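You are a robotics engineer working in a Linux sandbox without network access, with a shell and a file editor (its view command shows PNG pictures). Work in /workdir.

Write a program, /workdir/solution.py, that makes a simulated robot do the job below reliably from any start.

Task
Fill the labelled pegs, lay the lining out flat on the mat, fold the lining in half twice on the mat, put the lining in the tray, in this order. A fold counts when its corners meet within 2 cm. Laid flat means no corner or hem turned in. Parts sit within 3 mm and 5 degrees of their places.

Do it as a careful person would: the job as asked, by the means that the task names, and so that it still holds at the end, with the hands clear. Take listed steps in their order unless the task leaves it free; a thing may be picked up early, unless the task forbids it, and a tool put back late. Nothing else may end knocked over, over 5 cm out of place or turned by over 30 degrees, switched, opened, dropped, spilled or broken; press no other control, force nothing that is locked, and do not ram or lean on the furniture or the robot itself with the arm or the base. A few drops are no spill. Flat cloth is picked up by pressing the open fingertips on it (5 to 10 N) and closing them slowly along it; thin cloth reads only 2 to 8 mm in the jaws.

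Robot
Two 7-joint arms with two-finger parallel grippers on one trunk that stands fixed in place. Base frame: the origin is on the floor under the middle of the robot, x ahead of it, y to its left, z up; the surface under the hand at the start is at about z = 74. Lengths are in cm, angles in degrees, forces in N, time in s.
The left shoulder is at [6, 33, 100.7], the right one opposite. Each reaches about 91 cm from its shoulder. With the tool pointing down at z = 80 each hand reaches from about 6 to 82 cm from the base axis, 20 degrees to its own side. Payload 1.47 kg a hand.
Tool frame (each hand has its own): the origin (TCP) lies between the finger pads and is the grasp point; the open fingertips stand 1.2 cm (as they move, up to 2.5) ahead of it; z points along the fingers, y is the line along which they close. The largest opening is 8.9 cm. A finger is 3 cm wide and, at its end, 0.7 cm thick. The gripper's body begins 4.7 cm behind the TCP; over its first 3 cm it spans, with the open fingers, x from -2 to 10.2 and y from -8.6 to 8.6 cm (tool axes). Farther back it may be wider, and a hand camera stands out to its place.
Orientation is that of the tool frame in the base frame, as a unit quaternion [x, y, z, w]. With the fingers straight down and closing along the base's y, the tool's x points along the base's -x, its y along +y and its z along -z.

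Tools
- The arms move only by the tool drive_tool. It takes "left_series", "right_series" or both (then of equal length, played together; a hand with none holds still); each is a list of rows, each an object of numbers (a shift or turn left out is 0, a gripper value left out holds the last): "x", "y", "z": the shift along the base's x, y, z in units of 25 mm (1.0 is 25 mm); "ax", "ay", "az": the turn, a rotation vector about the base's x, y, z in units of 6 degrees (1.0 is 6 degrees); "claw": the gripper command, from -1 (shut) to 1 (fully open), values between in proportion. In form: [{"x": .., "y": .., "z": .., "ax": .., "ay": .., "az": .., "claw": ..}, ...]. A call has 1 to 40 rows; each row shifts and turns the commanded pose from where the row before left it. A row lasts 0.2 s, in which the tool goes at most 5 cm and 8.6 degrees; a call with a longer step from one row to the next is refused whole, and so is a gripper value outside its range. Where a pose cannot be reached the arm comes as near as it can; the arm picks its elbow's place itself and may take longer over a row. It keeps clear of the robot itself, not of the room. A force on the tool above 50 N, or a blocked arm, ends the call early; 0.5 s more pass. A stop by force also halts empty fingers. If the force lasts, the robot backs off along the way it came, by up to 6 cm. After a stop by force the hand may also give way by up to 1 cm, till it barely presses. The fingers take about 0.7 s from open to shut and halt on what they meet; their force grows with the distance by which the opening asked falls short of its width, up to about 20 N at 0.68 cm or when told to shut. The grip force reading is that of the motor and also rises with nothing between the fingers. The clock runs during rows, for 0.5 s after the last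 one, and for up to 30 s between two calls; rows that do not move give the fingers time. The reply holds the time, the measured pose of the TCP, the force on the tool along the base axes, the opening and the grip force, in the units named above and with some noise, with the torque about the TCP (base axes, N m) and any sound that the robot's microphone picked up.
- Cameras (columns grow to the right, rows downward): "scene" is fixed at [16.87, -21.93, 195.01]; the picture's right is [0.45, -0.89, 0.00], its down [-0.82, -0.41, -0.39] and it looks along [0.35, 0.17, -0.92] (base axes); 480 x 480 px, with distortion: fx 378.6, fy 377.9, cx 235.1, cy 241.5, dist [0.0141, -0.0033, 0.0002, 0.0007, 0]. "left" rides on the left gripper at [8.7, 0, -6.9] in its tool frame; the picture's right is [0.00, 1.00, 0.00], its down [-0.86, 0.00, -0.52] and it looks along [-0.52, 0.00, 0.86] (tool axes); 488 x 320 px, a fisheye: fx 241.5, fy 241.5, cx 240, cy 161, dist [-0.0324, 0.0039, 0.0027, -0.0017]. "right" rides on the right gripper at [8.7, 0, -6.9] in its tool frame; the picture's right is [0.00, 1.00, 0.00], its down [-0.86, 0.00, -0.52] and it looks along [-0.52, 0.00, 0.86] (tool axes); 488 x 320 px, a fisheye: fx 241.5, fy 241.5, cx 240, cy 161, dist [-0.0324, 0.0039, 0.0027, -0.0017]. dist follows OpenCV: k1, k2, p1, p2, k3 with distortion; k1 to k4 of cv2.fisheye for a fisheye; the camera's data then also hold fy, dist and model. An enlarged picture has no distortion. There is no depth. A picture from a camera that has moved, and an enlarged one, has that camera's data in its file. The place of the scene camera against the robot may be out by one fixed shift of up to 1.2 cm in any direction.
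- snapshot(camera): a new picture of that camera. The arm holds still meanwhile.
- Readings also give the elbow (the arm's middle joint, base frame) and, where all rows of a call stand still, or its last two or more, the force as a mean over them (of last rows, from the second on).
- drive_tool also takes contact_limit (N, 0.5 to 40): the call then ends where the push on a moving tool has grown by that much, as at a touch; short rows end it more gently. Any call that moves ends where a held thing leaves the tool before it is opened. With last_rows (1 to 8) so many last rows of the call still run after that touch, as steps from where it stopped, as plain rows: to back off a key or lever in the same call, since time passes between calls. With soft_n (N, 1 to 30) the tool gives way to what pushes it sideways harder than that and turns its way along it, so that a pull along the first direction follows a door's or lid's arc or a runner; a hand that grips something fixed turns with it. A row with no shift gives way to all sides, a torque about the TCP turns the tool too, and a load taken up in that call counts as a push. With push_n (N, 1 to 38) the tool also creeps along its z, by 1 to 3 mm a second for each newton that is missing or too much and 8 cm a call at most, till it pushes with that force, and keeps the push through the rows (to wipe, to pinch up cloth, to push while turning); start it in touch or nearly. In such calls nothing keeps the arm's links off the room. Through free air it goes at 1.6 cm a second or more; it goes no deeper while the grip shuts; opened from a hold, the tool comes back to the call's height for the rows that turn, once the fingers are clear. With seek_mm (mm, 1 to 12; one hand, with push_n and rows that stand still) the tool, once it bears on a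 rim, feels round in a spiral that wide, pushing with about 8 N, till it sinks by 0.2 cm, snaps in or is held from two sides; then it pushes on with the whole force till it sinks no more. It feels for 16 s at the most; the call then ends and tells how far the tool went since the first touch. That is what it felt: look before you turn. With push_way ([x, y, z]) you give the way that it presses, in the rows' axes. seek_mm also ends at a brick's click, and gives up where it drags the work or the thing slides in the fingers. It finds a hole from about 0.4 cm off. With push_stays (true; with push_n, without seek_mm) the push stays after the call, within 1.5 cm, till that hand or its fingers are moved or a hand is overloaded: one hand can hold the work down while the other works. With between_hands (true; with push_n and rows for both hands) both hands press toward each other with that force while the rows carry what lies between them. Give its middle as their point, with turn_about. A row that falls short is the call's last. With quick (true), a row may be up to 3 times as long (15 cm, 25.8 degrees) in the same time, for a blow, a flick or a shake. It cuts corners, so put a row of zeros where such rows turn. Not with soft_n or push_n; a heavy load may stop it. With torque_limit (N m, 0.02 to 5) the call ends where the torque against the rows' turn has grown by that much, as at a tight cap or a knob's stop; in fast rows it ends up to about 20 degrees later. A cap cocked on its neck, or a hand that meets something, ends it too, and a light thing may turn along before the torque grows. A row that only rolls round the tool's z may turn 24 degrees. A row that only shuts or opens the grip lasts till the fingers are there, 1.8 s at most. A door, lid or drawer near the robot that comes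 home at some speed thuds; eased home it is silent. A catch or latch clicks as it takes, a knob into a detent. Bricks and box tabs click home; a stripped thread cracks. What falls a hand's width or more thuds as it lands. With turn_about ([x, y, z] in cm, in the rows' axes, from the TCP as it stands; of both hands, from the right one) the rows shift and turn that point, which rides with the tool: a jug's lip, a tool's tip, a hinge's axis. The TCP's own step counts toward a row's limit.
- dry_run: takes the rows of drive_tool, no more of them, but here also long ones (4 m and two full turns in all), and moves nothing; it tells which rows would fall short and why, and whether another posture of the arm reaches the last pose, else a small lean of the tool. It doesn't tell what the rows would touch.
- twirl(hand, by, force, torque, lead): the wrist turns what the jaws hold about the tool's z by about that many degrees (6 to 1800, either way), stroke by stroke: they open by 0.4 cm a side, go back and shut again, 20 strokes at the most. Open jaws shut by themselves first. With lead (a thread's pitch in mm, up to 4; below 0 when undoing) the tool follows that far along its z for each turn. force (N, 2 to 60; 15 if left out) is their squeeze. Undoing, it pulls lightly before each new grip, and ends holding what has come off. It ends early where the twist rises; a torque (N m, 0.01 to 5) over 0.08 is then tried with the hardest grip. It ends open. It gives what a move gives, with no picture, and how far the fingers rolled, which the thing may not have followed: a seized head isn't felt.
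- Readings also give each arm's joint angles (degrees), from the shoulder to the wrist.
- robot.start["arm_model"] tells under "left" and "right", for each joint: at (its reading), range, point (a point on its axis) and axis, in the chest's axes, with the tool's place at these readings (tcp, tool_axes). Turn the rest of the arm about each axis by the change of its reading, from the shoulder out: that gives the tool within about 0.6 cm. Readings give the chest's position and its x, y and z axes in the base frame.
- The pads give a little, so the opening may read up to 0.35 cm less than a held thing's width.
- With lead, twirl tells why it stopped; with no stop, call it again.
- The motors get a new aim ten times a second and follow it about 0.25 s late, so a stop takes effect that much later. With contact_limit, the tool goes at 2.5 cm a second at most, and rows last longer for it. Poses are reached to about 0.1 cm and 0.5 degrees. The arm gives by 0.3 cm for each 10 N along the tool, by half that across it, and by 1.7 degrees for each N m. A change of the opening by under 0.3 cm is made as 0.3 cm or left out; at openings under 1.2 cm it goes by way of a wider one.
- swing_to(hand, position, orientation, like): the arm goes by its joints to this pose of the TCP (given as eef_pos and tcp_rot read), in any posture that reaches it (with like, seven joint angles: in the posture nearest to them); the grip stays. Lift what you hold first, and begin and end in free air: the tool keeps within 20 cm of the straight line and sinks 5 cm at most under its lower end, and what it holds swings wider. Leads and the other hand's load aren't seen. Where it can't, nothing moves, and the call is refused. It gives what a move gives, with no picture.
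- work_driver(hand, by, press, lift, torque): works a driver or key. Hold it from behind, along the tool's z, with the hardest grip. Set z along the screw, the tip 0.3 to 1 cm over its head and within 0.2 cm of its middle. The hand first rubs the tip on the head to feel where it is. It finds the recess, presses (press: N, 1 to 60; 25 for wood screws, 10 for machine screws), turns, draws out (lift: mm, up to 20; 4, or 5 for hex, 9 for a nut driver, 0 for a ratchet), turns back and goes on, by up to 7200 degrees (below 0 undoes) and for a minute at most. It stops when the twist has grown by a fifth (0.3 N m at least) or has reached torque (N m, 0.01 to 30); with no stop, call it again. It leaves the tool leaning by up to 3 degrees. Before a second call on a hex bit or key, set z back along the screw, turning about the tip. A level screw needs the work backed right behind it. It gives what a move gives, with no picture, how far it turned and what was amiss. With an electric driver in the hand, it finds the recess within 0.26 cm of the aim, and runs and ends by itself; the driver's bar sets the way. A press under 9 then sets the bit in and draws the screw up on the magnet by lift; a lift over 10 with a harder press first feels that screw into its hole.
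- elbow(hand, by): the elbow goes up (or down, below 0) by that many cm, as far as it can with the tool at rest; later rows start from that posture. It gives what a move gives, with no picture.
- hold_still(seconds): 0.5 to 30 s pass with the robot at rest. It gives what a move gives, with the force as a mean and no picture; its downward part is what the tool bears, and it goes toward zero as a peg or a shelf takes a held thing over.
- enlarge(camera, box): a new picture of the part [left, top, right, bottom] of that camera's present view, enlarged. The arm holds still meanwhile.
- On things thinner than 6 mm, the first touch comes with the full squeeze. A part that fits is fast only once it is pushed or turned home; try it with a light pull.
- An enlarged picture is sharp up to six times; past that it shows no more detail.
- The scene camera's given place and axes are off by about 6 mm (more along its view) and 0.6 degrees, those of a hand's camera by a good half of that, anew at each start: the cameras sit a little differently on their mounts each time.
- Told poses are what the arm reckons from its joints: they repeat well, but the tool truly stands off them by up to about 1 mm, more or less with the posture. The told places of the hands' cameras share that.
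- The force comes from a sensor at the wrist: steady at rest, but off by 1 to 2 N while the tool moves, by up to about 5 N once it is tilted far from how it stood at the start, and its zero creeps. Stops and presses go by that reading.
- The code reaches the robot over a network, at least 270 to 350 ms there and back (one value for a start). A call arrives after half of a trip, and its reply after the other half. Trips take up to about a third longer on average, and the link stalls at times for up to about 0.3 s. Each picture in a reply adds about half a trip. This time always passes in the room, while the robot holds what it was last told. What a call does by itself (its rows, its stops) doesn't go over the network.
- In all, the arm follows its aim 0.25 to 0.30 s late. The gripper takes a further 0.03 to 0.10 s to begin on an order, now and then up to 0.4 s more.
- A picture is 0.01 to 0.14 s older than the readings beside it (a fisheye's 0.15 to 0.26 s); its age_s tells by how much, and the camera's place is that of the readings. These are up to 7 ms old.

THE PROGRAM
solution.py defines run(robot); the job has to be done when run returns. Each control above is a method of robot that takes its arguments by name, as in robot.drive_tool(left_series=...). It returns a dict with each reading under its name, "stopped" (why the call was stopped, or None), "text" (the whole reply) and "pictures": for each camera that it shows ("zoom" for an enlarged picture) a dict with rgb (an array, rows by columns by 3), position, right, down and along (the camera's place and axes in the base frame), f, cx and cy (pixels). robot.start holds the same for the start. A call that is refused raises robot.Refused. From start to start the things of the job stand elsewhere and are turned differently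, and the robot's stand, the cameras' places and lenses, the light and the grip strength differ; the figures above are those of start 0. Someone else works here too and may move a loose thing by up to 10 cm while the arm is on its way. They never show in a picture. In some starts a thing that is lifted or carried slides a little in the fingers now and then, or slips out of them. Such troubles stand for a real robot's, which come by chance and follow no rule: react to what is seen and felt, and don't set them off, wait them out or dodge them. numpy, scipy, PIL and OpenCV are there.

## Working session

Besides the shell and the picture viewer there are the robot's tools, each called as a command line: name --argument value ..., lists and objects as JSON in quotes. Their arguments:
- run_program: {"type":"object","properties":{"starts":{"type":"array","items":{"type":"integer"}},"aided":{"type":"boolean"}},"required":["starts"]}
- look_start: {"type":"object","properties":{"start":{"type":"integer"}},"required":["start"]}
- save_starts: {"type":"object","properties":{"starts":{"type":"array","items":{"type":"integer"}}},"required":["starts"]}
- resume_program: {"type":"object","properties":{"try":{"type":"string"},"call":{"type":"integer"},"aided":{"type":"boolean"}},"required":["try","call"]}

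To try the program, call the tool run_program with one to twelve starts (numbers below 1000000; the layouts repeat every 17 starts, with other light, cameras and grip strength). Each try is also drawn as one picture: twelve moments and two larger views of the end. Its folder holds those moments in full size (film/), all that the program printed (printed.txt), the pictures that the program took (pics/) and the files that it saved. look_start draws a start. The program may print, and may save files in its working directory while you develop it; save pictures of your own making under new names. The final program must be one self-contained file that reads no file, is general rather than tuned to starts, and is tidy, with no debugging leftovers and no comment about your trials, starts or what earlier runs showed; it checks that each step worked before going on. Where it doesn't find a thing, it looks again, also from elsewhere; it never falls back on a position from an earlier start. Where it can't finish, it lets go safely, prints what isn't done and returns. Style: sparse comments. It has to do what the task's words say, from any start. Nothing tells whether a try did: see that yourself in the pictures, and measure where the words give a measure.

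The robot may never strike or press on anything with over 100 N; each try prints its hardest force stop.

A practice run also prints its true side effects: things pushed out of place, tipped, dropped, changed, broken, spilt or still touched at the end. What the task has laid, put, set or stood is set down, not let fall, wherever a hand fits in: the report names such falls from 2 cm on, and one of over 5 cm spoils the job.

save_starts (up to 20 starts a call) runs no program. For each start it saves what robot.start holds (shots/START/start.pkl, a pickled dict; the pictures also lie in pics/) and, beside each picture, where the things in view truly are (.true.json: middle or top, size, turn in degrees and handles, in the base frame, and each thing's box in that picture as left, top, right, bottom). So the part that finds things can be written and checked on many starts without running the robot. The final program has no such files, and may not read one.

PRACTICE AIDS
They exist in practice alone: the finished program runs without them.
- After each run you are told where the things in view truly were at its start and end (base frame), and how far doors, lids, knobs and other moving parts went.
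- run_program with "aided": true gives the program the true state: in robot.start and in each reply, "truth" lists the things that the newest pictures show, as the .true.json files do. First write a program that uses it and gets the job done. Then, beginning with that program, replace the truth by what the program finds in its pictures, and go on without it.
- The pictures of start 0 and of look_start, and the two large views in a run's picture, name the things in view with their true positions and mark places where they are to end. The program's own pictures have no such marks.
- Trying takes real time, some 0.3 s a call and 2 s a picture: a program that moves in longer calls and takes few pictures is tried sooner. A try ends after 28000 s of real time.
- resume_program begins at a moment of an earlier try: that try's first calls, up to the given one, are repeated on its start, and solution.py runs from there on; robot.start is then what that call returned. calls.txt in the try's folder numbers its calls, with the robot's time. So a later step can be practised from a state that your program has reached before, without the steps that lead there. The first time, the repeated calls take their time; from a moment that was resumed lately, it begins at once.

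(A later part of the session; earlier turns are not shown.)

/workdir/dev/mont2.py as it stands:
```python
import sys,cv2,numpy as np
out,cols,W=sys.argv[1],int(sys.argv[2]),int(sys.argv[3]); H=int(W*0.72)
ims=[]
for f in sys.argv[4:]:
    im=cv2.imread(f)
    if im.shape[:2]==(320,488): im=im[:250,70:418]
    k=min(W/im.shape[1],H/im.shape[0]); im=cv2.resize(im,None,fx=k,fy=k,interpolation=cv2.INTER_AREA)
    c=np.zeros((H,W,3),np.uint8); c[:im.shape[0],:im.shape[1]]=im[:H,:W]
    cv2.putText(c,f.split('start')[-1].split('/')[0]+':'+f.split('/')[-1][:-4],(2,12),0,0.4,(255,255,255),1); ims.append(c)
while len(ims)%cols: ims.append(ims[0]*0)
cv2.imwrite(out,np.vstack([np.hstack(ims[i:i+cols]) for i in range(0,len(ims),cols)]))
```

run_program --starts '[117,118,119,120,121,122,123,124,125,126,127,128]'

```text
start 117: the program ran to its end; ended at 1392 s after 532 calls; force stops 0; side effects: none; picture: runs/087_start117/film.png
truly, at the start (base frame, cm): spool of red thread middle [31.8, 16.5, 77.3], turned 153.0 degrees; roll of teal binding middle [29.7, 35.9, 75.7], turned -109.0 degrees; roll of black webbing middle [29.2, 23.2, 76.0], turned -95.0 degrees; lining middle [48.3, 18.8, 75.9], its own corners [[44.6, 21.3, 74.1], [40.0, 11.5, 75.3], [57.7, 19.6, 74.1], [51.0, 32.7, 74.1]], 29% lying open; mat top [54.5, -8.0, 74.0], turned -90.0 degrees; tray top [37.7, -42.0, 74.5], turned -90.0 degrees; trimmings board middle [29.2, 23.6, 74.4], turned -95.0 degrees; leaflet middle [70.0, -8.8, 87.3], turned -84.0 degrees; tray middle [41.5, -42.0, 76.5], turned -90.0 degrees
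truly, at the end (base frame, cm): spool of red thread middle [52.9, -33.4, 79.3], turned 153.0 degrees; roll of teal binding middle [53.0, -41.5, 77.8], turned -112.0 degrees; roll of black webbing middle [53.1, -49.7, 78.0], turned -92.0 degrees; lining middle [37.2, -41.7, 74.9], its own corners [[29.5, -51.1, 74.6], [29.8, -51.1, 75.4], [29.6, -51.5, 75.3], [29.9, -51.4, 75.0]], 26% lying open; mat top [54.5, -8.0, 74.0], turned -90.0 degrees; tray top [37.9, -41.8, 74.5], turned -89.0 degrees; tray middle [41.8, -41.7, 76.5], turned -89.0 degrees; trimmings board middle [29.5, 23.5, 74.4], turned -94.0 degrees; leaflet middle [70.0, -8.8, 87.3], turned -84.0 degrees

start 118: the program ran to its end; ended at 1491 s after 572 calls; force stops 0; side effects: none; picture: runs/087_start118/film.png
truly, at the start (base frame, cm): spool of red thread middle [30.9, 14.9, 75.6], turned -179.0 degrees; roll of teal binding middle [31.2, 43.5, 75.8], turned 135.0 degrees; roll of black webbing middle [29.5, 31.3, 76.0], turned -88.0 degrees; lining middle [49.6, 28.8, 76.0], its own corners [[47.3, 34.5, 74.1], [41.3, 23.6, 76.3], [60.6, 25.6, 74.1], [57.5, 40.7, 74.1]], 24% lying open; mat top [54.5, -3.0, 74.0], turned -90.0 degrees; tray top [37.7, -37.0, 74.5], turned -90.0 degrees; leaflet middle [75.5, -12.8, 87.3], turned -86.0 degrees; tray middle [41.5, -37.0, 76.5], turned -90.0 degrees
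truly, at the end (base frame, cm): spool of red thread middle [53.0, -28.6, 79.3], turned -148.0 degrees; roll of teal binding middle [53.1, -36.7, 77.8], turned 134.0 degrees; roll of black webbing middle [53.2, -44.9, 78.0], turned -85.0 degrees; lining middle [37.7, -36.9, 74.9], its own corners [[30.6, -46.5, 75.0], [30.4, -46.7, 74.7], [30.0, -46.5, 74.6], [30.3, -46.2, 75.0]], 27% lying open; mat top [54.5, -3.0, 74.0], turned -90.0 degrees; tray top [38.0, -36.9, 74.5], turned -90.0 degrees; tray middle [41.9, -36.8, 76.5], turned -90.0 degrees; trimmings board middle [29.3, 31.8, 74.4], turned -89.0 degrees; teal cord lock barrel middle [56.0, -69.5, 76.4], turned -90.0 degrees; leaflet middle [75.5, -12.8, 87.3], turned -86.0 degrees; red cord lock barrel middle [62.0, -69.5, 76.4], turned -90.0 degrees; barrel block middle [62.0, -69.5, 74.6], turned -90.0 degrees

start 119: the program ran to its end; ended at 794 s after 312 calls; force stops 0; side effects: none; picture: runs/087_start119/film.png
truly, at the start (base frame, cm): spool of red thread middle [36.8, 11.4, 75.6], turned 52.0 degrees; roll of teal binding middle [26.4, 38.6, 75.5], turned -125.0 degrees; roll of black webbing middle [32.6, 28.5, 76.0], turned 158.0 degrees; lining middle [57.3, 28.3, 76.0], its own corners [[54.2, 32.3, 74.1], [47.8, 23.8, 75.5], [66.3, 27.6, 74.1], [61.6, 40.3, 74.1]], 24% lying open; mat top [54.5, -8.0, 74.0], turned -90.0 degrees; tray top [37.7, -42.0, 74.5], turned -90.0 degrees; trimmings board middle [30.0, 25.5, 74.4], turned -90.0 degrees; leaflet middle [74.5, -19.9, 87.3], turned -85.0 degrees; tray middle [41.5, -42.0, 76.5], turned -90.0 degrees
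truly, at the end (base frame, cm): spool of red thread middle [52.9, -34.0, 79.3], turned 179.0 degrees; roll of teal binding middle [52.9, -42.2, 77.8], turned -127.0 degrees; roll of black webbing middle [53.0, -50.4, 78.0], turned 157.0 degrees; lining middle [37.7, -41.8, 74.9], its own corners [[30.4, -51.1, 74.6], [30.6, -52.0, 75.3], [30.6, -52.0, 74.7], [30.4, -51.4, 74.7]], 26% lying open; mat top [54.5, -8.0, 74.0], turned -90.0 degrees; tray top [37.8, -42.3, 74.5], turned -90.0 degrees; trimmings board middle [30.2, 25.6, 74.4], turned -90.0 degrees; tray middle [41.7, -42.3, 76.5], turned -90.0 degrees; leaflet middle [74.5, -19.9, 87.3], turned -85.0 degrees

start 120: the program ran to its end; ended at 1111 s after 437 calls; force stops 0; side effects: none; picture: runs/087_start120/film.png
truly, at the start (base frame, cm): spool of red thread middle [27.6, 8.7, 75.6], turned -1.0 degrees; roll of teal binding middle [34.1, 38.4, 75.5], turned -111.0 degrees; roll of black webbing middle [33.4, 24.6, 76.0], turned -105.0 degrees; lining middle [55.8, 19.5, 75.9], its own corners [[51.1, 24.7, 74.1], [47.3, 11.3, 76.0], [65.6, 21.2, 74.1], [57.8, 33.3, 74.1]], 25% lying open; mat top [54.5, -8.0, 74.0], turned -90.0 degrees; tray top [37.7, -42.0, 74.5], turned -90.0 degrees; trimmings board middle [30.0, 25.5, 74.4], turned -90.0 degrees; leaflet middle [73.4, -6.8, 87.3], turned -97.0 degrees
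truly, at the end (base frame, cm): spool of red thread middle [52.7, -33.4, 79.3], turned 119.0 degrees; roll of teal binding middle [52.8, -41.5, 77.8], turned -115.0 degrees; roll of black webbing middle [52.9, -49.7, 78.0], turned -105.0 degrees; lining middle [37.6, -41.0, 75.0], its own corners [[30.3, -50.9, 75.3], [30.3, -50.5, 75.0], [30.2, -50.2, 74.6], [31.0, -50.7, 76.4]], 26% lying open; mat top [54.5, -8.0, 74.0], turned -90.0 degrees; tray top [37.7, -41.7, 74.5], turned -90.0 degrees; tray middle [41.5, -41.7, 76.5], turned -90.0 degrees; trimmings board middle [29.9, 25.3, 74.4], turned -90.0 degrees

start 121: the program ran to its end; ended at 1268 s after 465 calls; force stops 0; side effects: none; picture: runs/087_start121/film.png
truly, at the start (base frame, cm): spool of red thread middle [24.6, 10.0, 75.6], turned 156.0 degrees; roll of teal binding middle [26.1, 38.2, 75.6], turned -152.0 degrees; roll of black webbing middle [26.6, 25.4, 76.0], turned -176.0 degrees; lining middle [59.5, 25.7, 76.0], its own corners [[56.2, 33.2, 74.1], [50.1, 19.8, 75.5], [70.0, 24.1, 74.1], [59.2, 37.8, 74.1]], 28% lying open; mat top [54.5, -8.0, 74.0], turned -90.0 degrees; tray top [37.7, -42.0, 74.5], turned -90.0 degrees; trimmings board middle [30.1, 26.4, 74.4], turned -91.0 degrees; leaflet middle [71.2, -19.8, 87.3], turned -86.0 degrees
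truly, at the end (base frame, cm): spool of red thread middle [53.0, -33.4, 79.3], turned 0.0 degrees; roll of teal binding middle [53.2, -41.5, 77.8], turned -148.0 degrees; roll of black webbing middle [53.3, -49.7, 78.0], turned -175.0 degrees; lining middle [37.9, -41.8, 74.9], its own corners [[30.0, -50.9, 75.5], [30.6, -51.3, 74.6], [30.4, -51.5, 74.7], [30.6, -51.6, 74.9]], 27% lying open; mat top [54.5, -8.0, 74.0], turned -90.0 degrees; tray top [38.1, -41.8, 74.5], turned -89.0 degrees; trimmings board middle [30.4, 26.5, 74.4], turned -90.0 degrees; tray middle [41.9, -41.8, 76.5], turned -89.0 degrees; leaflet middle [71.2, -19.8, 87.3], turned -86.0 degrees

start 122: the program ran to its end; ended at 1387 s after 529 calls; force stops 0; side effects: none; picture: runs/087_start122/film.png
truly, at the start (base frame, cm): spool of red thread middle [31.9, 15.8, 77.3], turned -26.0 degrees; roll of teal binding middle [30.7, 33.3, 75.8], turned 163.0 degrees; roll of black webbing middle [32.5, 22.4, 76.0], turned -97.0 degrees; lining middle [49.7, 19.2, 76.0], its own corners [[46.0, 21.7, 74.1], [41.8, 11.9, 75.5], [58.5, 20.6, 74.1], [52.6, 33.5, 74.1]], 28% lying open; mat top [54.5, -8.0, 74.0], turned -90.0 degrees; tray top [37.7, -42.0, 74.5], turned -90.0 degrees; trimmings board middle [30.6, 25.6, 74.4], turned -102.0 degrees; leaflet middle [77.5, -13.3, 87.3], turned -72.0 degrees; tray middle [41.5, -42.0, 76.5], turned -90.0 degrees
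truly, at the end (base frame, cm): spool of red thread middle [52.9, -33.3, 79.3], turned -25.0 degrees; roll of teal binding middle [52.9, -41.5, 77.8], turned 162.0 degrees; roll of black webbing middle [53.0, -49.7, 78.0], turned -98.0 degrees; lining middle [37.8, -40.9, 74.9], its own corners [[29.7, -50.0, 74.6], [30.8, -50.4, 76.0], [30.6, -50.9, 74.8], [30.5, -50.4, 74.7]], 26% lying open; mat top [54.5, -8.0, 74.0], turned -90.0 degrees; tray top [37.8, -41.6, 74.5], turned -90.0 degrees; trimmings board middle [30.4, 25.8, 74.4], turned -103.0 degrees; tray middle [41.7, -41.6, 76.5], turned -90.0 degrees; leaflet middle [77.5, -13.3, 87.3], turned -72.0 degrees

start 123: the program ran to its end; ended at 837 s after 345 calls; force stops 0; side effects: none; picture: runs/087_start123/film.png
truly, at the start (base frame, cm): spool of red thread middle [26.7, 31.0, 77.3], turned 154.0 degrees; roll of teal binding middle [32.2, 24.8, 75.8], turned 177.0 degrees; roll of black webbing middle [34.9, 35.3, 75.8], turned -101.0 degrees; lining middle [48.8, 28.2, 76.0], its own corners [[46.3, 34.2, 74.1], [39.2, 22.3, 75.5], [59.5, 27.5, 74.1], [50.2, 40.6, 74.1]], 27% lying open; mat top [54.5, 2.0, 74.0], turned -90.0 degrees; tray top [37.7, -32.0, 74.5], turned -90.0 degrees; leaflet middle [75.9, -5.5, 87.3], turned -78.0 degrees; tray middle [41.5, -32.0, 76.5], turned -90.0 degrees; trimmings board middle [30.0, 35.5, 74.4], turned -90.0 degrees
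truly, at the end (base frame, cm): spool of red thread middle [52.7, -22.9, 79.3], turned 152.0 degrees; roll of teal binding middle [52.8, -31.0, 77.8], turned 178.0 degrees; roll of black webbing middle [52.9, -39.2, 78.0], turned -99.0 degrees; lining middle [37.7, -30.2, 74.9], its own corners [[30.1, -39.9, 74.8], [30.2, -39.9, 74.7], [29.9, -39.7, 74.6], [30.3, -39.6, 75.0]], 26% lying open; mat top [54.5, 2.0, 74.0], turned -90.0 degrees; tray top [37.7, -31.2, 74.5], turned -90.0 degrees; tray middle [41.5, -31.1, 76.5], turned -90.0 degrees; trimmings board middle [30.1, 35.6, 74.4], turned -90.0 degrees; barrel block middle [62.0, -64.5, 74.6], turned -90.0 degrees

start 124: the program ran to its end; ended at 1039 s after 416 calls; force stops 1, the hardest at 50 N; side effects: none; picture: runs/087_start124/film.png
truly, at the start (base frame, cm): spool of red thread middle [33.0, 14.8, 77.3], turned -70.0 degrees; roll of teal binding middle [26.0, 13.3, 75.6], turned -110.0 degrees; roll of black webbing middle [27.3, 29.9, 76.0], turned -117.0 degrees; lining middle [52.3, 17.8, 76.0], its own corners [[47.2, 23.8, 74.1], [44.7, 9.4, 75.7], [61.7, 19.9, 74.1], [51.0, 29.6, 74.1]], 26% lying open; mat top [54.5, -8.0, 74.0], turned -90.0 degrees; tray top [37.7, -42.0, 74.5], turned -90.0 degrees; trimmings board middle [30.0, 25.5, 74.4], turned -90.0 degrees; leaflet middle [73.4, -17.4, 87.3], turned -74.0 degrees; tray middle [41.5, -42.0, 76.5], turned -90.0 degrees
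truly, at the end (base frame, cm): spool of red thread middle [52.7, -33.5, 79.3], turned -64.0 degrees; roll of teal binding middle [52.8, -41.6, 77.8], turned -114.0 degrees; roll of black webbing middle [52.9, -49.8, 78.0], turned -101.0 degrees; lining middle [37.6, -41.3, 75.0], its own corners [[30.7, -51.6, 74.9], [31.0, -50.9, 74.8], [31.1, -51.0, 74.6], [30.5, -51.4, 75.1]], 26% lying open; mat top [54.5, -8.0, 74.0], turned -90.0 degrees; tray top [37.7, -41.8, 74.5], turned -90.0 degrees; tray middle [41.5, -41.8, 76.5], turned -90.0 degrees; trimmings board middle [29.5, 25.6, 74.4], turned -91.0 degrees; leaflet middle [73.7, -17.3, 87.3], turned -74.0 degrees

start 125: the program ran to its end; ended at 872 s after 330 calls; force stops 0; side effects: none; picture: runs/087_start125/film.png
truly, at the start (base frame, cm): spool of red thread middle [37.8, 26.0, 75.7], turned -92.0 degrees; roll of teal binding middle [25.8, 43.0, 75.7], turned 131.0 degrees; roll of black webbing middle [30.0, 35.1, 76.0], turned -90.0 degrees; lining middle [58.8, 32.3, 75.9], its own corners [[55.2, 38.2, 74.1], [50.4, 25.2, 75.8], [68.2, 31.6, 74.1], [62.1, 45.9, 74.1]], 25% lying open; mat top [54.5, 2.0, 74.0], turned -90.0 degrees; tray top [37.7, -32.0, 74.5], turned -90.0 degrees; leaflet middle [75.5, -4.3, 87.3], turned -99.0 degrees; tray middle [41.5, -32.0, 76.5], turned -90.0 degrees
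truly, at the end (base frame, cm): spool of red thread middle [52.2, -23.4, 79.3], turned 90.0 degrees; roll of teal binding middle [52.3, -31.5, 77.8], turned 134.0 degrees; roll of black webbing middle [52.4, -39.7, 78.0], turned -90.0 degrees; lining middle [36.5, -31.2, 74.9], its own corners [[28.5, -40.5, 74.6], [29.5, -41.0, 75.1], [29.4, -41.2, 74.9], [28.9, -40.8, 74.7]], 26% lying open; mat top [54.5, 2.0, 74.0], turned -90.0 degrees; tray top [37.2, -31.7, 74.5], turned -90.0 degrees; tray middle [41.1, -31.7, 76.5], turned -90.0 degrees; trimmings board middle [30.2, 35.7, 74.4], turned -90.0 degrees; teal cord lock barrel middle [56.0, -64.5, 76.4], turned -90.0 degrees; barrel block middle [62.0, -64.5, 74.6], turned -90.0 degrees

start 126: the program ran to its end; ended at 798 s after 312 calls; force stops 0; side effects: none; picture: runs/087_start126/film.png
truly, at the start (base frame, cm): spool of red thread middle [30.4, 17.8, 77.3], turned -140.0 degrees; roll of teal binding middle [32.0, 33.5, 75.8], turned 10.0 degrees; roll of black webbing middle [29.0, 25.2, 76.0], turned -87.0 degrees; lining middle [58.3, 17.6, 76.2], its own corners [[54.8, 20.4, 74.1], [49.1, 11.4, 75.3], [68.8, 13.7, 74.1], [61.6, 31.1, 74.1]], 26% lying open; mat top [54.5, -8.0, 74.0], turned -90.0 degrees; tray top [37.7, -42.0, 74.5], turned -90.0 degrees; leaflet middle [69.2, -9.2, 87.3], turned -90.0 degrees; trimmings board middle [29.0, 25.6, 74.4], turned -87.0 degrees; tray middle [41.5, -42.0, 76.5], turned -90.0 degrees
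truly, at the end (base frame, cm): spool of red thread middle [52.7, -33.6, 79.3], turned -142.0 degrees; roll of teal binding middle [52.8, -41.7, 77.8], turned 5.0 degrees; roll of black webbing middle [52.9, -49.9, 78.0], turned -85.0 degrees; lining middle [37.3, -42.3, 75.1], its own corners [[30.4, -52.4, 74.7], [30.3, -51.9, 74.6], [33.1, -51.1, 74.6], [30.3, -52.2, 75.3]], 26% lying open; mat top [54.5, -8.0, 74.0], turned -90.0 degrees; tray top [37.7, -41.9, 74.5], turned -90.0 degrees; tray middle [41.6, -41.9, 76.5], turned -90.0 degrees; trimmings board middle [28.5, 25.5, 74.4], turned -87.0 degrees; leaflet middle [69.2, -9.2, 87.3], turned -90.0 degrees

start 127: the program ran to its end; ended at 183 s after 93 calls; force stops 0; side effects: none; picture: runs/087_start127/film.png
truly, at the start (base frame, cm): spool of red thread middle [29.0, 15.7, 77.3], turned -22.0 degrees; roll of teal binding middle [33.2, 33.9, 75.8], turned -131.0 degrees; roll of black webbing middle [28.1, 24.0, 76.0], turned -95.0 degrees; lining middle [53.4, 21.0, 75.9], its own corners [[50.8, 27.0, 74.1], [45.5, 14.3, 75.6], [64.7, 20.9, 74.1], [58.5, 33.0, 74.1]], 26% lying open; mat top [54.5, -8.0, 74.0], turned -90.0 degrees; tray top [37.7, -42.0, 74.5], turned -90.0 degrees; trimmings board middle [30.0, 25.5, 74.4], turned -90.0 degrees; leaflet middle [70.5, -6.9, 87.3], turned -89.0 degrees; tray middle [41.5, -42.0, 76.5], turned -90.0 degrees
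truly, at the end (base frame, cm): spool of red thread middle [29.0, 15.7, 77.3], turned -22.0 degrees; roll of teal binding middle [33.2, 33.9, 75.8], turned -131.0 degrees; roll of black webbing middle [41.0, 9.3, 75.9], turned -103.0 degrees; lining middle [53.5, 21.0, 75.8], its own corners [[50.8, 27.0, 74.1], [45.6, 14.2, 75.6], [65.0, 21.1, 74.1], [58.5, 33.0, 74.1]], 25% lying open; mat top [54.5, -8.0, 74.0], turned -90.0 degrees; tray top [38.0, -0.2, 74.6], turned -88.0 degrees; trimmings board middle [30.0, 25.5, 74.4], turned -90.0 degrees; tray middle [41.8, -0.1, 76.6], turned -88.0 degrees; leaflet middle [70.5, -6.9, 87.3], turned -89.0 degrees
Stopped: the tray is not in view
Not done: fill the pegs; lay the lining flat; fold it twice; put it in the tray

start 128: the program ran to its end; ended at 1192 s after 467 calls; force stops 0; side effects: none; picture: runs/087_start128/film.png
truly, at the start (base frame, cm): spool of red thread middle [34.4, 19.8, 75.6], turned 18.0 degrees; roll of teal binding middle [34.5, 43.0, 75.6], turned -114.0 degrees; roll of black webbing middle [29.5, 33.0, 76.0], turned 20.0 degrees; lining middle [58.5, 28.3, 75.7], its own corners [[55.3, 31.4, 74.1], [49.3, 21.6, 75.4], [68.2, 28.7, 74.1], [64.6, 42.1, 74.1]], 30% lying open; mat top [54.5, 2.0, 74.0], turned -90.0 degrees; tray top [37.7, -32.0, 74.5], turned -90.0 degrees; leaflet middle [74.2, -9.5, 87.3], turned -108.0 degrees; tray middle [41.5, -32.0, 76.5], turned -90.0 degrees; trimmings board middle [30.0, 35.5, 74.4], turned -90.0 degrees
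truly, at the end (base frame, cm): spool of red thread middle [52.6, -23.4, 79.3], turned 119.0 degrees; roll of teal binding middle [52.6, -31.5, 77.8], turned -115.0 degrees; roll of black webbing middle [52.7, -39.7, 78.0], turned 19.0 degrees; lining middle [36.9, -31.4, 75.2], its own corners [[30.2, -40.6, 74.6], [30.3, -41.0, 75.0], [30.2, -41.4, 74.8], [30.4, -40.9, 74.7]], 25% lying open; mat top [54.5, 2.0, 74.0], turned -90.0 degrees; tray top [37.6, -31.6, 74.5], turned -90.0 degrees; tray middle [41.4, -31.6, 76.5], turned -90.0 degrees; trimmings board middle [29.4, 35.7, 74.4], turned -92.0 degrees; teal cord lock barrel middle [56.0, -64.5, 76.4], turned -90.0 degrees; red cord lock barrel middle [62.0, -64.5, 76.4], turned -90.0 degrees; barrel block middle [62.0, -64.5, 74.6], turned -90.0 degrees; black cord lock barrel middle [68.0, -64.5, 76.4], turned -90.0 degrees; leaflet middle [74.2, -9.5, 87.3], turned -108.0 degrees
```

```bash
cd /workdir
python3 - <<'EOF'
import numpy as np, itertools
C={117:[[29.5,-51.1,74.6],[29.8,-51.1,75.4],[29.6,-51.5,75.3],[29.9,-51.4,75.0]],
118:[[30.6,-46.5,75.0],[30.4,-46.7,74.7],[30.0,-46.5,74.6],[30.3,-46.2,75.0]],
119:[[30.4,-51.1,74.6],[30.6,-52.0,75.3],[30.6,-52.0,74.7],[30.4,-51.4,74.7]],
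120:[[30.3,-50.9,75.3],[30.3,-50.5,75.0],[30.2,-50.2,74.6],[31.0,-50.7,76.4]],
121:[[30.0,-50.9,75.5],[30.6,-51.3,74.6],[30.4,-51.5,74.7],[30.6,-51.6,74.9]],
122:[[29.7,-50.0,74.6],[30.8,-50.4,76.0],[30.6,-50.9,74.8],[30.5,-50.4,74.7]],
123:[[30.1,-39.9,74.8],[30.2,-39.9,74.7],[29.9,-39.7,74.6],[30.3,-39.6,75.0]],
124:[[30.7,-51.6,74.9],[31.0,-50.9,74.8],[31.1,-51.0,74.6],[30.5,-51.4,75.1]],
125:[[28.5,-40.5,74.6],[29.5,-41.0,75.1],[29.4,-41.2,74.9],[28.9,-40.8,74.7]],
126:[[30.4,-52.4,74.7],[30.3,-51.9,74.6],[33.1,-51.1,74.6],[30.3,-52.2,75.3]],
128:[[30.2,-40.6,74.6],[30.3,-41.0,75.0],[30.2,-41.4,74.8],[30.4,-40.9,74.7]]}
for s,c in C.items():
    c=np.array(c); print(s, round(max(np.linalg.norm(a-b) for a,b in itertools.combinations(c,2)),2), 'level', round(max(np.linalg.norm((a-b)[:2]) for a,b in itertools.combinations(c,2)),2))
EOF
awk '{printf "%s:%s%s ", $1,$2,substr($4,1,2)}' runs/087_start127/calls.txt; python3 dev/mont2.py tmp/m.png 6 260 $(ls runs/087_start127/pics/*.png | sort -t/ -k4 -n)
```

```text
117 0.85 level 0.5
118 0.72 level 0.6
119 1.16 level 0.92
120 2.03 level 0.94
121 1.15 level 0.92
122 1.82 level 1.27
123 0.57 level 0.41
124 0.88 level 0.76
125 1.22 level 1.14
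126 3.09 level 3.01
128 0.82 level 0.8
1:2.1dr 2:2.5sn 3:4.0dr 4:4.3sn 5:6.9dr 6:7.3sn 7:8.8dr 8:11.3dr 9:14.0dr 10:15.3dr 11:16.8dr 12:20.4dr 13:22.5dr 14:24.4dr 15:25.8dr 16:29.4dr 17:29.8sn 18:32.2dr 19:33.5dr 20:36.0dr 21:38.7dr 22:40.0dr 23:41.3dr 24:44.5dr 25:46.7dr 26:47.8dr 27:49.5dr 28:50.8dr 29:52.7dr 30:53.0sn 31:54.4dr 32:54.8sn 33:57.6dr 34:57.9sn 35:63.9dr 36:64.2sn 37:65.8dr 38:68.2dr 39:79.9dr 40:86.0dr 41:87.3dr 42:90.2dr 43:92.0dr 44:93.9dr 45:95.2dr 46:99.6dr 47:100.0sn 48:101.5dr 49:102.8dr 50:105.0dr 51:106.0dr 52:107.3dr 53:108.4dr 54:109.9dr 55:111.4dr 56:114.1dr 57:114.4sn 58:115.9dr 59:116.2sn 60:119.0dr 61:119.4sn 62:121.6dr 63:121.9sn 64:123.6dr 65:125.9dr 66:137.8dr 67:143.9dr 68:145.2dr 69:147.4dr 70:149.0dr 71:150.9dr 72:152.3dr 73:154.4dr 74:154.8sn 75:156.3dr 76:157.6dr 77:159.6dr 78:160.7dr 79:162.0dr 80:163.1dr 81:164.6dr 82:166.1dr 83:169.9dr 84:170.3sn 85:172.8dr 86:173.1sn 87:175.2dr 88:175.5sn 89:177.1dr 90:178.1dr 91:180.2dr 92:181.3dr 93:182.8dr 
```

View /workdir/runs/087_start127/film.png

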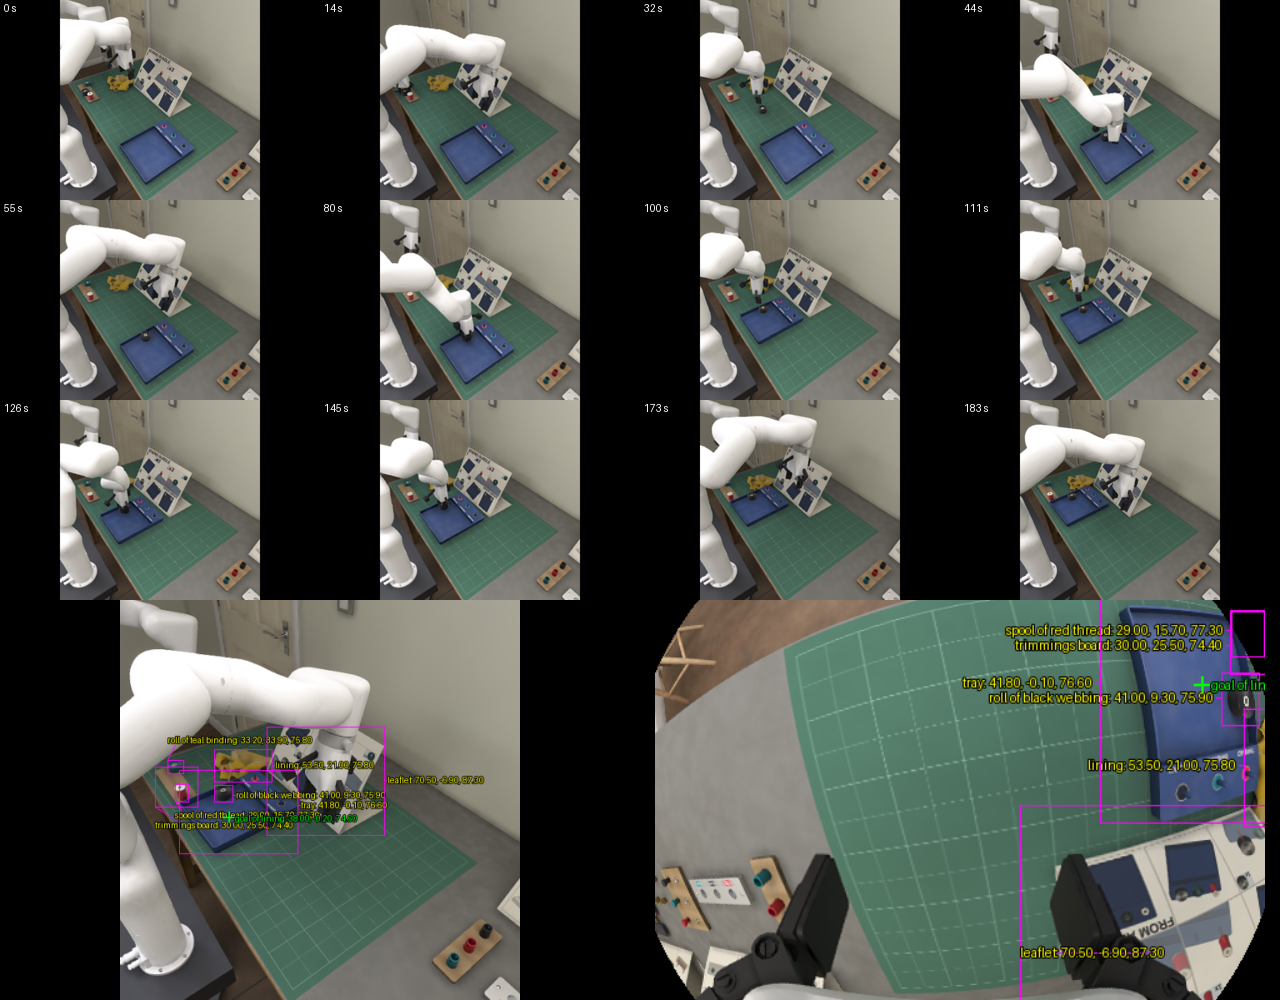

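View /workdir/tmp/m.png

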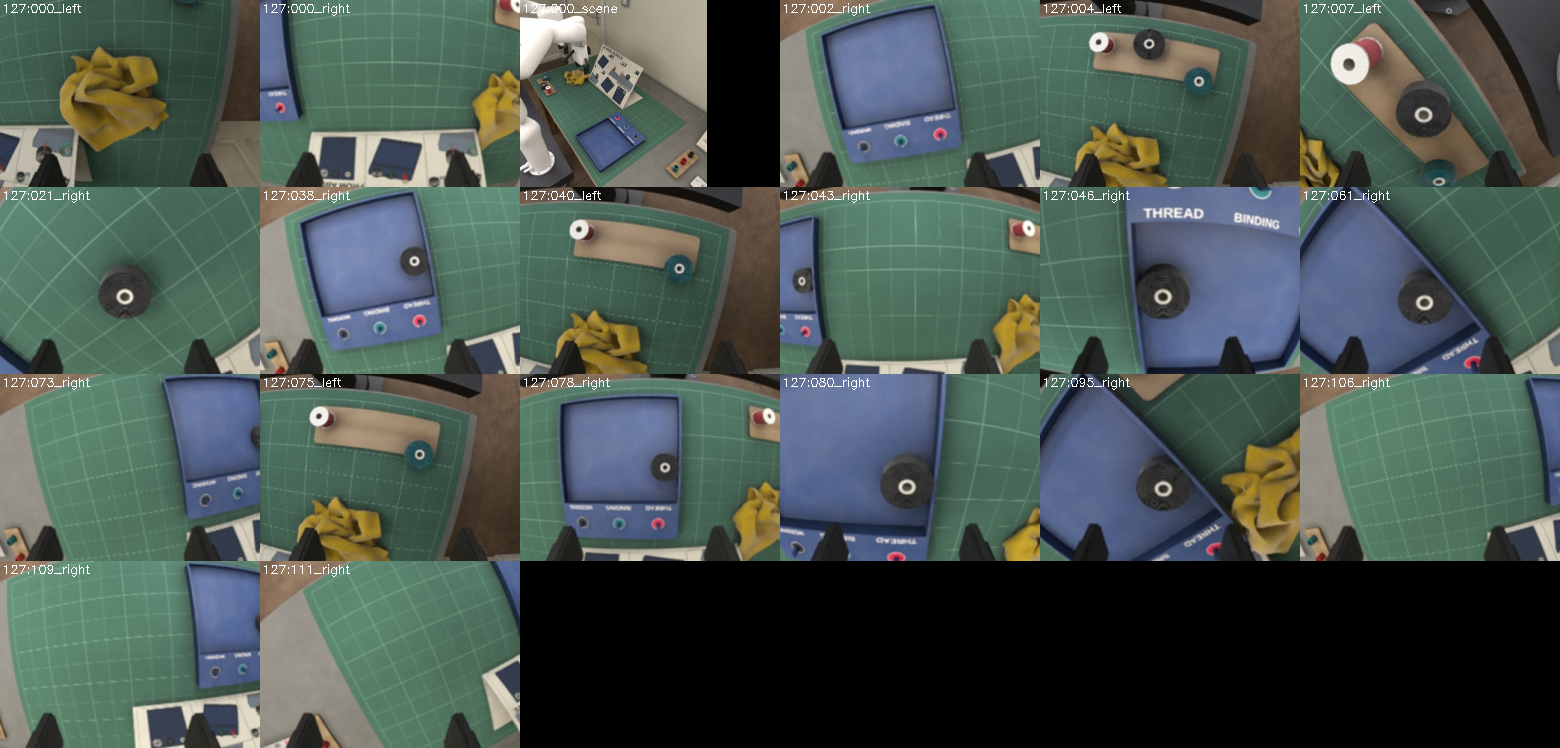

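```bash
cd /workdir; wc -l dev/p*.py; cat dev/p4_pegs.py
```

```text
  231 dev/p1_core.py
  125 dev/p2_clothsee.py
  135 dev/p3_partsee.py
  240 dev/p4_pegs.py
  581 dev/p5_spread.py
  201 dev/p6_fold.py
   52 dev/p7_run.py
   12 dev/picat.py
 1577 total


# ---------------------------------------------------------------- filling the pegs

REST = {"left": pose([39, 28], 100, 10, [-16, 0]), "right": pose([46, -38], 102, -12, [-16, 0])}
PART_VIEWS = [("left", REST["left"]), ("right", pose([44, -10], 102, 0, [-16, 0])), ("right", REST["right"]),
              ("left", pose([52, 38], 104, 15, [-8, 0]))]
TRAY_VIEWS = [REST["right"], pose([50, -28], 106, -5, [-16, 0]), pose([48, -48], 106, -25, [-14, 5])]
POSTURE = [0, -5, 0, 115, 0, 90, -145]
SIGHT = 9.5
PEG_YAW = -40.0


def untwist(arms):
    """Swing each free arm back to its plain posture if its elbow or wrist has wandered."""
    for hand in HANDS:
        joints = arms.reading[hand + "_joint angles"]
        if hand not in arms.holding and max(abs(joints[2]), abs(joints[4])) > 50:
            goal = REST[hand] + [0, 0, 4, 25 * SIDE[hand], 0, 0]
            arms.go({hand: goal, **parked(arms, [hand])})
            log('UNTWIST', hand, joints, arms.reading[hand + "_joint angles"])
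            try:
                arms.call("swing_to", hand=hand, position=goal[:3].tolist(), like=POSTURE,
                          orientation=Rotation.from_matrix(axes_of(goal)).as_quat().tolist())
            except Failed as e:
                log('  ', e)
                arms.call("elbow", hand=hand, by=40)
            log('  now', arms.reading[hand + "_joint angles"], arms.at(hand), arms.reading['time_s'])


def parked(arms, busy):
    return {hand: REST[hand] for hand in HANDS if hand not in busy and hand not in arms.holding}


def look_from(arms, hand, view):
    untwist(arms)
    arms.go({hand: view, OTHER[hand]: REST[OTHER[hand]]}, widths={hand: FULL_OPEN})
    return arms.snap(hand)


def find_tray(arms):
    for view in TRAY_VIEWS:
        try:
            return Tray(look_from(arms, "right", view))
        except Failed:
            continue
    raise Failed("the tray is not in view")


def locate(arms, colour):
    """The part of this colour, and the others that the same picture shows."""
    for hand, view in PART_VIEWS:
        picture = look_from(arms, hand, view)
        parts = {each: find_part(picture, each, under(picture), 24, TABLE + 0.6) for each in PARTS}
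        if parts[colour]:
            return parts.pop(colour), {each: part for each, part in parts.items() if part}
    raise Failed(f"the {PARTS[colour]['name']} is not in view")


def grasps(arms, hand, colour, part, others, tray):
    """The poses in which this hand can take the part with its fingers clear of the tray, the best first."""
    xy, size = part["xy"], PARTS[colour]
    floor = float(tray.level(xy))
    if part["axis"] is None:
        z = floor + max(2.6, size["height"] - 1.6)
        poses = [pose(xy, z, middle_yaw(hand, xy) + turn) for turn in range(-165, 166, 5)]
    else:
        poses = [pose(xy, floor + 2.4, yaw, 15 * heading(yaw)) for yaw in yaw_choices(hand, xy, part["axis"])]

    def is_clear(p, margin=0.0):
        prints = np.array([(x * (1.5 + margin), side * (size["radius"] + y)) for x in (-1, 0, 1)
                           for y in (0.5, 1.3, 2.1 + margin) for side in (-1, 1)])
        return tray.level(xy + prints @ [heading(p[3]), heading(p[3] + 90)]).max() < max(p[2] - 2.3, floor + 0.1)

    def is_untried(p):
        return all(length(xy - q[:2]) > 2 or abs(wrap(p[3] - q[3], 180)) > 22 for q in arms.blocked)

    def cost(p):
        camera, jaws = xy - 10 * heading(p[3]), (size["radius"] + 4) * heading(p[3] + 90)
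        room = min([gap_to_line(other["xy"], xy - jaws, xy + jaws) - 4.5 for other in others.values()] + [1.5])
        room += sum(is_clear(p, margin) for margin in (0.3, 0.6, 0.9, 1.2))
        return -room + 0.2 * max(0, 20 - length(camera - SHOULDER[hand][:2])) + abs(p[3] - arms.at(hand)[3]) / 200

    return sorted((p for p in poses if reaches(hand, p) and is_clear(p) and is_untried(p)), key=cost)


def set_down(arms, hand, z):
    arms.move(hand, np.r_[arms.at(hand)[:2], z, arms.at(hand)[3:]], step=0.4, contact_limit=3)


def holds(arms, hand, colour):
    return abs(arms.width(hand) - 2 * PARTS[colour]["radius"]) < 0.7


def carry(arms, hand, colour, *poses):
    if arms.move(hand, *poses, step=3)["stopped"] or not holds(arms, hand, colour):
        raise Failed(f"the {PARTS[colour]['name']} slipped out")


def take(arms, hand, colour, grasp, rise):
    """Go down over the part with the jaws a little wider than it, grip it and lift it."""
    arms.move(hand, raised(grasp, 3.5))
    if arms.move(hand, grasp, step=0.5, contact_limit=4)["stopped"]:
        arms.lift([hand], 0.5)
    if arms.at(hand)[2] > grasp[2] + 1.3:
        arms.blocked.append(grasp)
        raise Failed("something is under the fingers")
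    arms.grip({hand: 2 * PARTS[colour]["radius"] - 1.2}, 4)
    arms.grip({hand: 0})
    carry(arms, hand, colour, raised(grasp, rise))


def slide_clear(arms, xy, tray):
    """Draw a part away from the tray's walls with the fingertips on top of it."""
    way = unit(tray.well - xy) * (1 if max(abs(tray.axes @ (xy - tray.middle)) - [15, 12.5]) < 0 else -1)
    arms.go({"right": pose(xy, TABLE + 10, PEG_YAW), "left": REST["left"]}, widths={"right": 0})
    set_down(arms, "right", TABLE + 3.5)
    arms.play({"right": [{"x": way[0] / 4, "y": way[1] / 4}] * 8}, push_n=2)
    arms.lift(["right"], 8)


def stand_on_mat(arms, colour, tray):
    """Bring the part to a free spot that the right hand reaches, stand it there and return that spot."""
    part, others = locate(arms, colour)
    size = PARTS[colour]
    spot = np.array([41.0, max(-6.0, tray.middle[1] + 27)])
    hand = "left" if part["xy"][1] > spot[1] - 10 else "right"
    for _ in range(4):
        choices = grasps(arms, hand, colour, part, others, tray)
        if not choices:
            arms.blocked.clear()
            if length(part["xy"] - tray.middle) < 24:
                log('SLIDE CLEAR')
                slide_clear(arms, part["xy"], tray)
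        for grasp in choices[::max(1, len(choices) // 6)][:3]:
            arms.go({hand: raised(grasp, 9), OTHER[hand]: REST[OTHER[hand]]}, widths={hand: 2 * size["radius"] + 2.6})
            if arms.is_at(hand, raised(grasp, 9)):
                break
        else:
            raise Failed(f"the {size['name']} is out of reach")
        before, part = part, find_part(arms.snap(hand), colour, part["xy"], 11, float(tray.level(part["xy"])))
        if part is None:
            raise Failed(f"the {size['name']} has gone")
        lying = part["axis"] is not None
        if length(part["xy"] - before["xy"]) < 1.5 and lying == (before["axis"] is not None):
            break
    grasp[:2] = part["xy"]
    log('part', colour, part, grasp)
    standing = [other["xy"] for each, other in others.items() if each == "red" and other["axis"] is None]
    take(arms, hand, colour, grasp, 6.5 if any(gap_to_line(xy, part["xy"], spot) < 9 for xy in standing) else 4.2)
    rep(arms, 'taken', [hand])
    z = arms.at(hand)[2]
    if lying:
        yaw = middle_yaw(hand, spot) + 90 * SIDE[hand]
        carry(arms, hand, colour, pose(spot, z, yaw, 15 * heading(yaw)), pose(spot, TABLE + 5, yaw, -75 * heading(yaw)))
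    else:
        yaw = min(yaw_choices(hand, spot, grasp[3], 30, 160), key=lambda y: abs(y - grasp[3]))
        carry(arms, hand, colour, pose(spot, z, yaw), pose(spot, grasp[2] + 1, yaw))
    rep(arms, 'carried', [hand]); log(arms.at(hand), arms.reading[hand + '_joint angles'])
    set_down(arms, hand, TABLE + 1.8)
    rep(arms, 'set', [hand])
    arms.grip({hand: 2 * size["radius"] + 2.6}, 2)
    arms.lift([hand], 9)
    if lying:
        arms.move(hand, pose(spot, 92, yaw))
    return spot


def sight(arms, xy, z, find):
    """Bring the right hand straight over what `find` shows; the same view each time cancels the camera's errors."""
    for _ in range(3):
        arms.go({"right": pose(xy, z + SIGHT, PEG_YAW), "left": REST["left"]})
        picture = arms.snap("right")
        before, xy = xy, find(picture, xy)
        if xy is None:
            break
        if length(xy - before) < 1.2:
            return xy, picture
    raise Failed("it is not where it was seen")


def put_on_peg(arms, colour, spot, tray):
    size = PARTS[colour]
    top = TABLE + size["height"]
    if tray.pegs[colour] is None:
        raise Failed(f"the peg for the {size['name']} is hidden")
    xy, _ = sight(arms, spot, top, lambda picture, near: find_top(picture, colour, near, 11, top))
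    grasp = pose(xy, max(TABLE + 2.6, top - 1), PEG_YAW)
    arms.grip({"right": 2 * size["radius"] + 2.6})
    take(arms, "right", colour, grasp, 4.2)
    rep(arms, 'regrip', ['right'])
    carry(arms, "right", colour, pose(tray.place(0, 0), grasp[2] + 4.2, PEG_YAW),
          pose(tray.pegs[colour] + 5 * unit(tray.middle - tray.pegs[colour]), DECK + SIGHT, PEG_YAW))
    peg, picture = sight(arms, tray.pegs[colour], DECK, lambda picture, near: find_peg(picture, colour, near, 11))
    here, across = arms.at("right"), heading(PEG_YAW + 90)
    held = find_top(picture, colour, here[:2], 0.5, here[2] + top - grasp[2], 80) if colour != "red" else None
    if held is not None:
        arms.squint = (held - here[:2]) @ across
    log('squint', held is not None, round(arms.squint * 10, 1))
    seat = pose(peg - arms.squint * across, grasp[2] + DECK - TABLE, PEG_YAW)
    carry(arms, "right", colour, raised(seat, PEG_TOP - DECK + 1.2))
    set_down(arms, "right", seat[2] - 1)
    log('over seat', round(arms.at('right')[2] - seat[2], 2), arms.force('right'))
    for options in (dict(push_n=8), dict(push_n=6, seek_mm=5)):
        if arms.at("right")[2] > seat[2] + (1.4 if "seek_mm" in options else 0.2):
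            arms.play({"right": [{}] * 8}, **options)
            log(options, 'over seat', round(arms.at('right')[2] - seat[2], 2), arms.force('right'))
    if arms.at("right")[2] > seat[2] + 1.4:
        carry(arms, "right", colour, raised(arms.at("right"), 1.5), pose(tray.middle, seat[2] + 3, PEG_YAW),
              pose(spot, grasp[2] + 4.2, PEG_YAW))
        raise Failed(f"the {size['name']} does not go on its peg")
    arms.grip({"right": 2 * size["radius"] + 1.6}, 2)
    arms.lift(["right"], 7)


def let_go(arms):
    """Set down whatever the hands hold, open them and raise them."""
    for hand in HANDS:
        if arms.reading[hand + "_finger_force"] > 5 and arms.width(hand) > 1.5:
            set_down(arms, hand, TABLE + 1.8)
        arms.grip({hand: min(FULL_OPEN, arms.width(hand) + 2.5)})
        arms.lift([hand], max(0.0, 88 - arms.at(hand)[2]))


def fill_pegs(arms):
    tries = dict.fromkeys(PARTS, 10)
    while True:
        tray = find_tray(arms)
        colour = next((colour for colour in tray.pegs if tries[colour]), None)
        if colour is None:
            break
        tries[colour] -= 1
        try:
            put_on_peg(arms, colour, stand_on_mat(arms, colour, tray), tray)
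        except Failed as trouble:
            log('TROUBLE', trouble)
            let_go(arms)
    if tray.pegs:
        raise Failed("not on the pegs: " + ", ".join(PARTS[colour]["name"] for colour in tray.pegs))
    return tray
```

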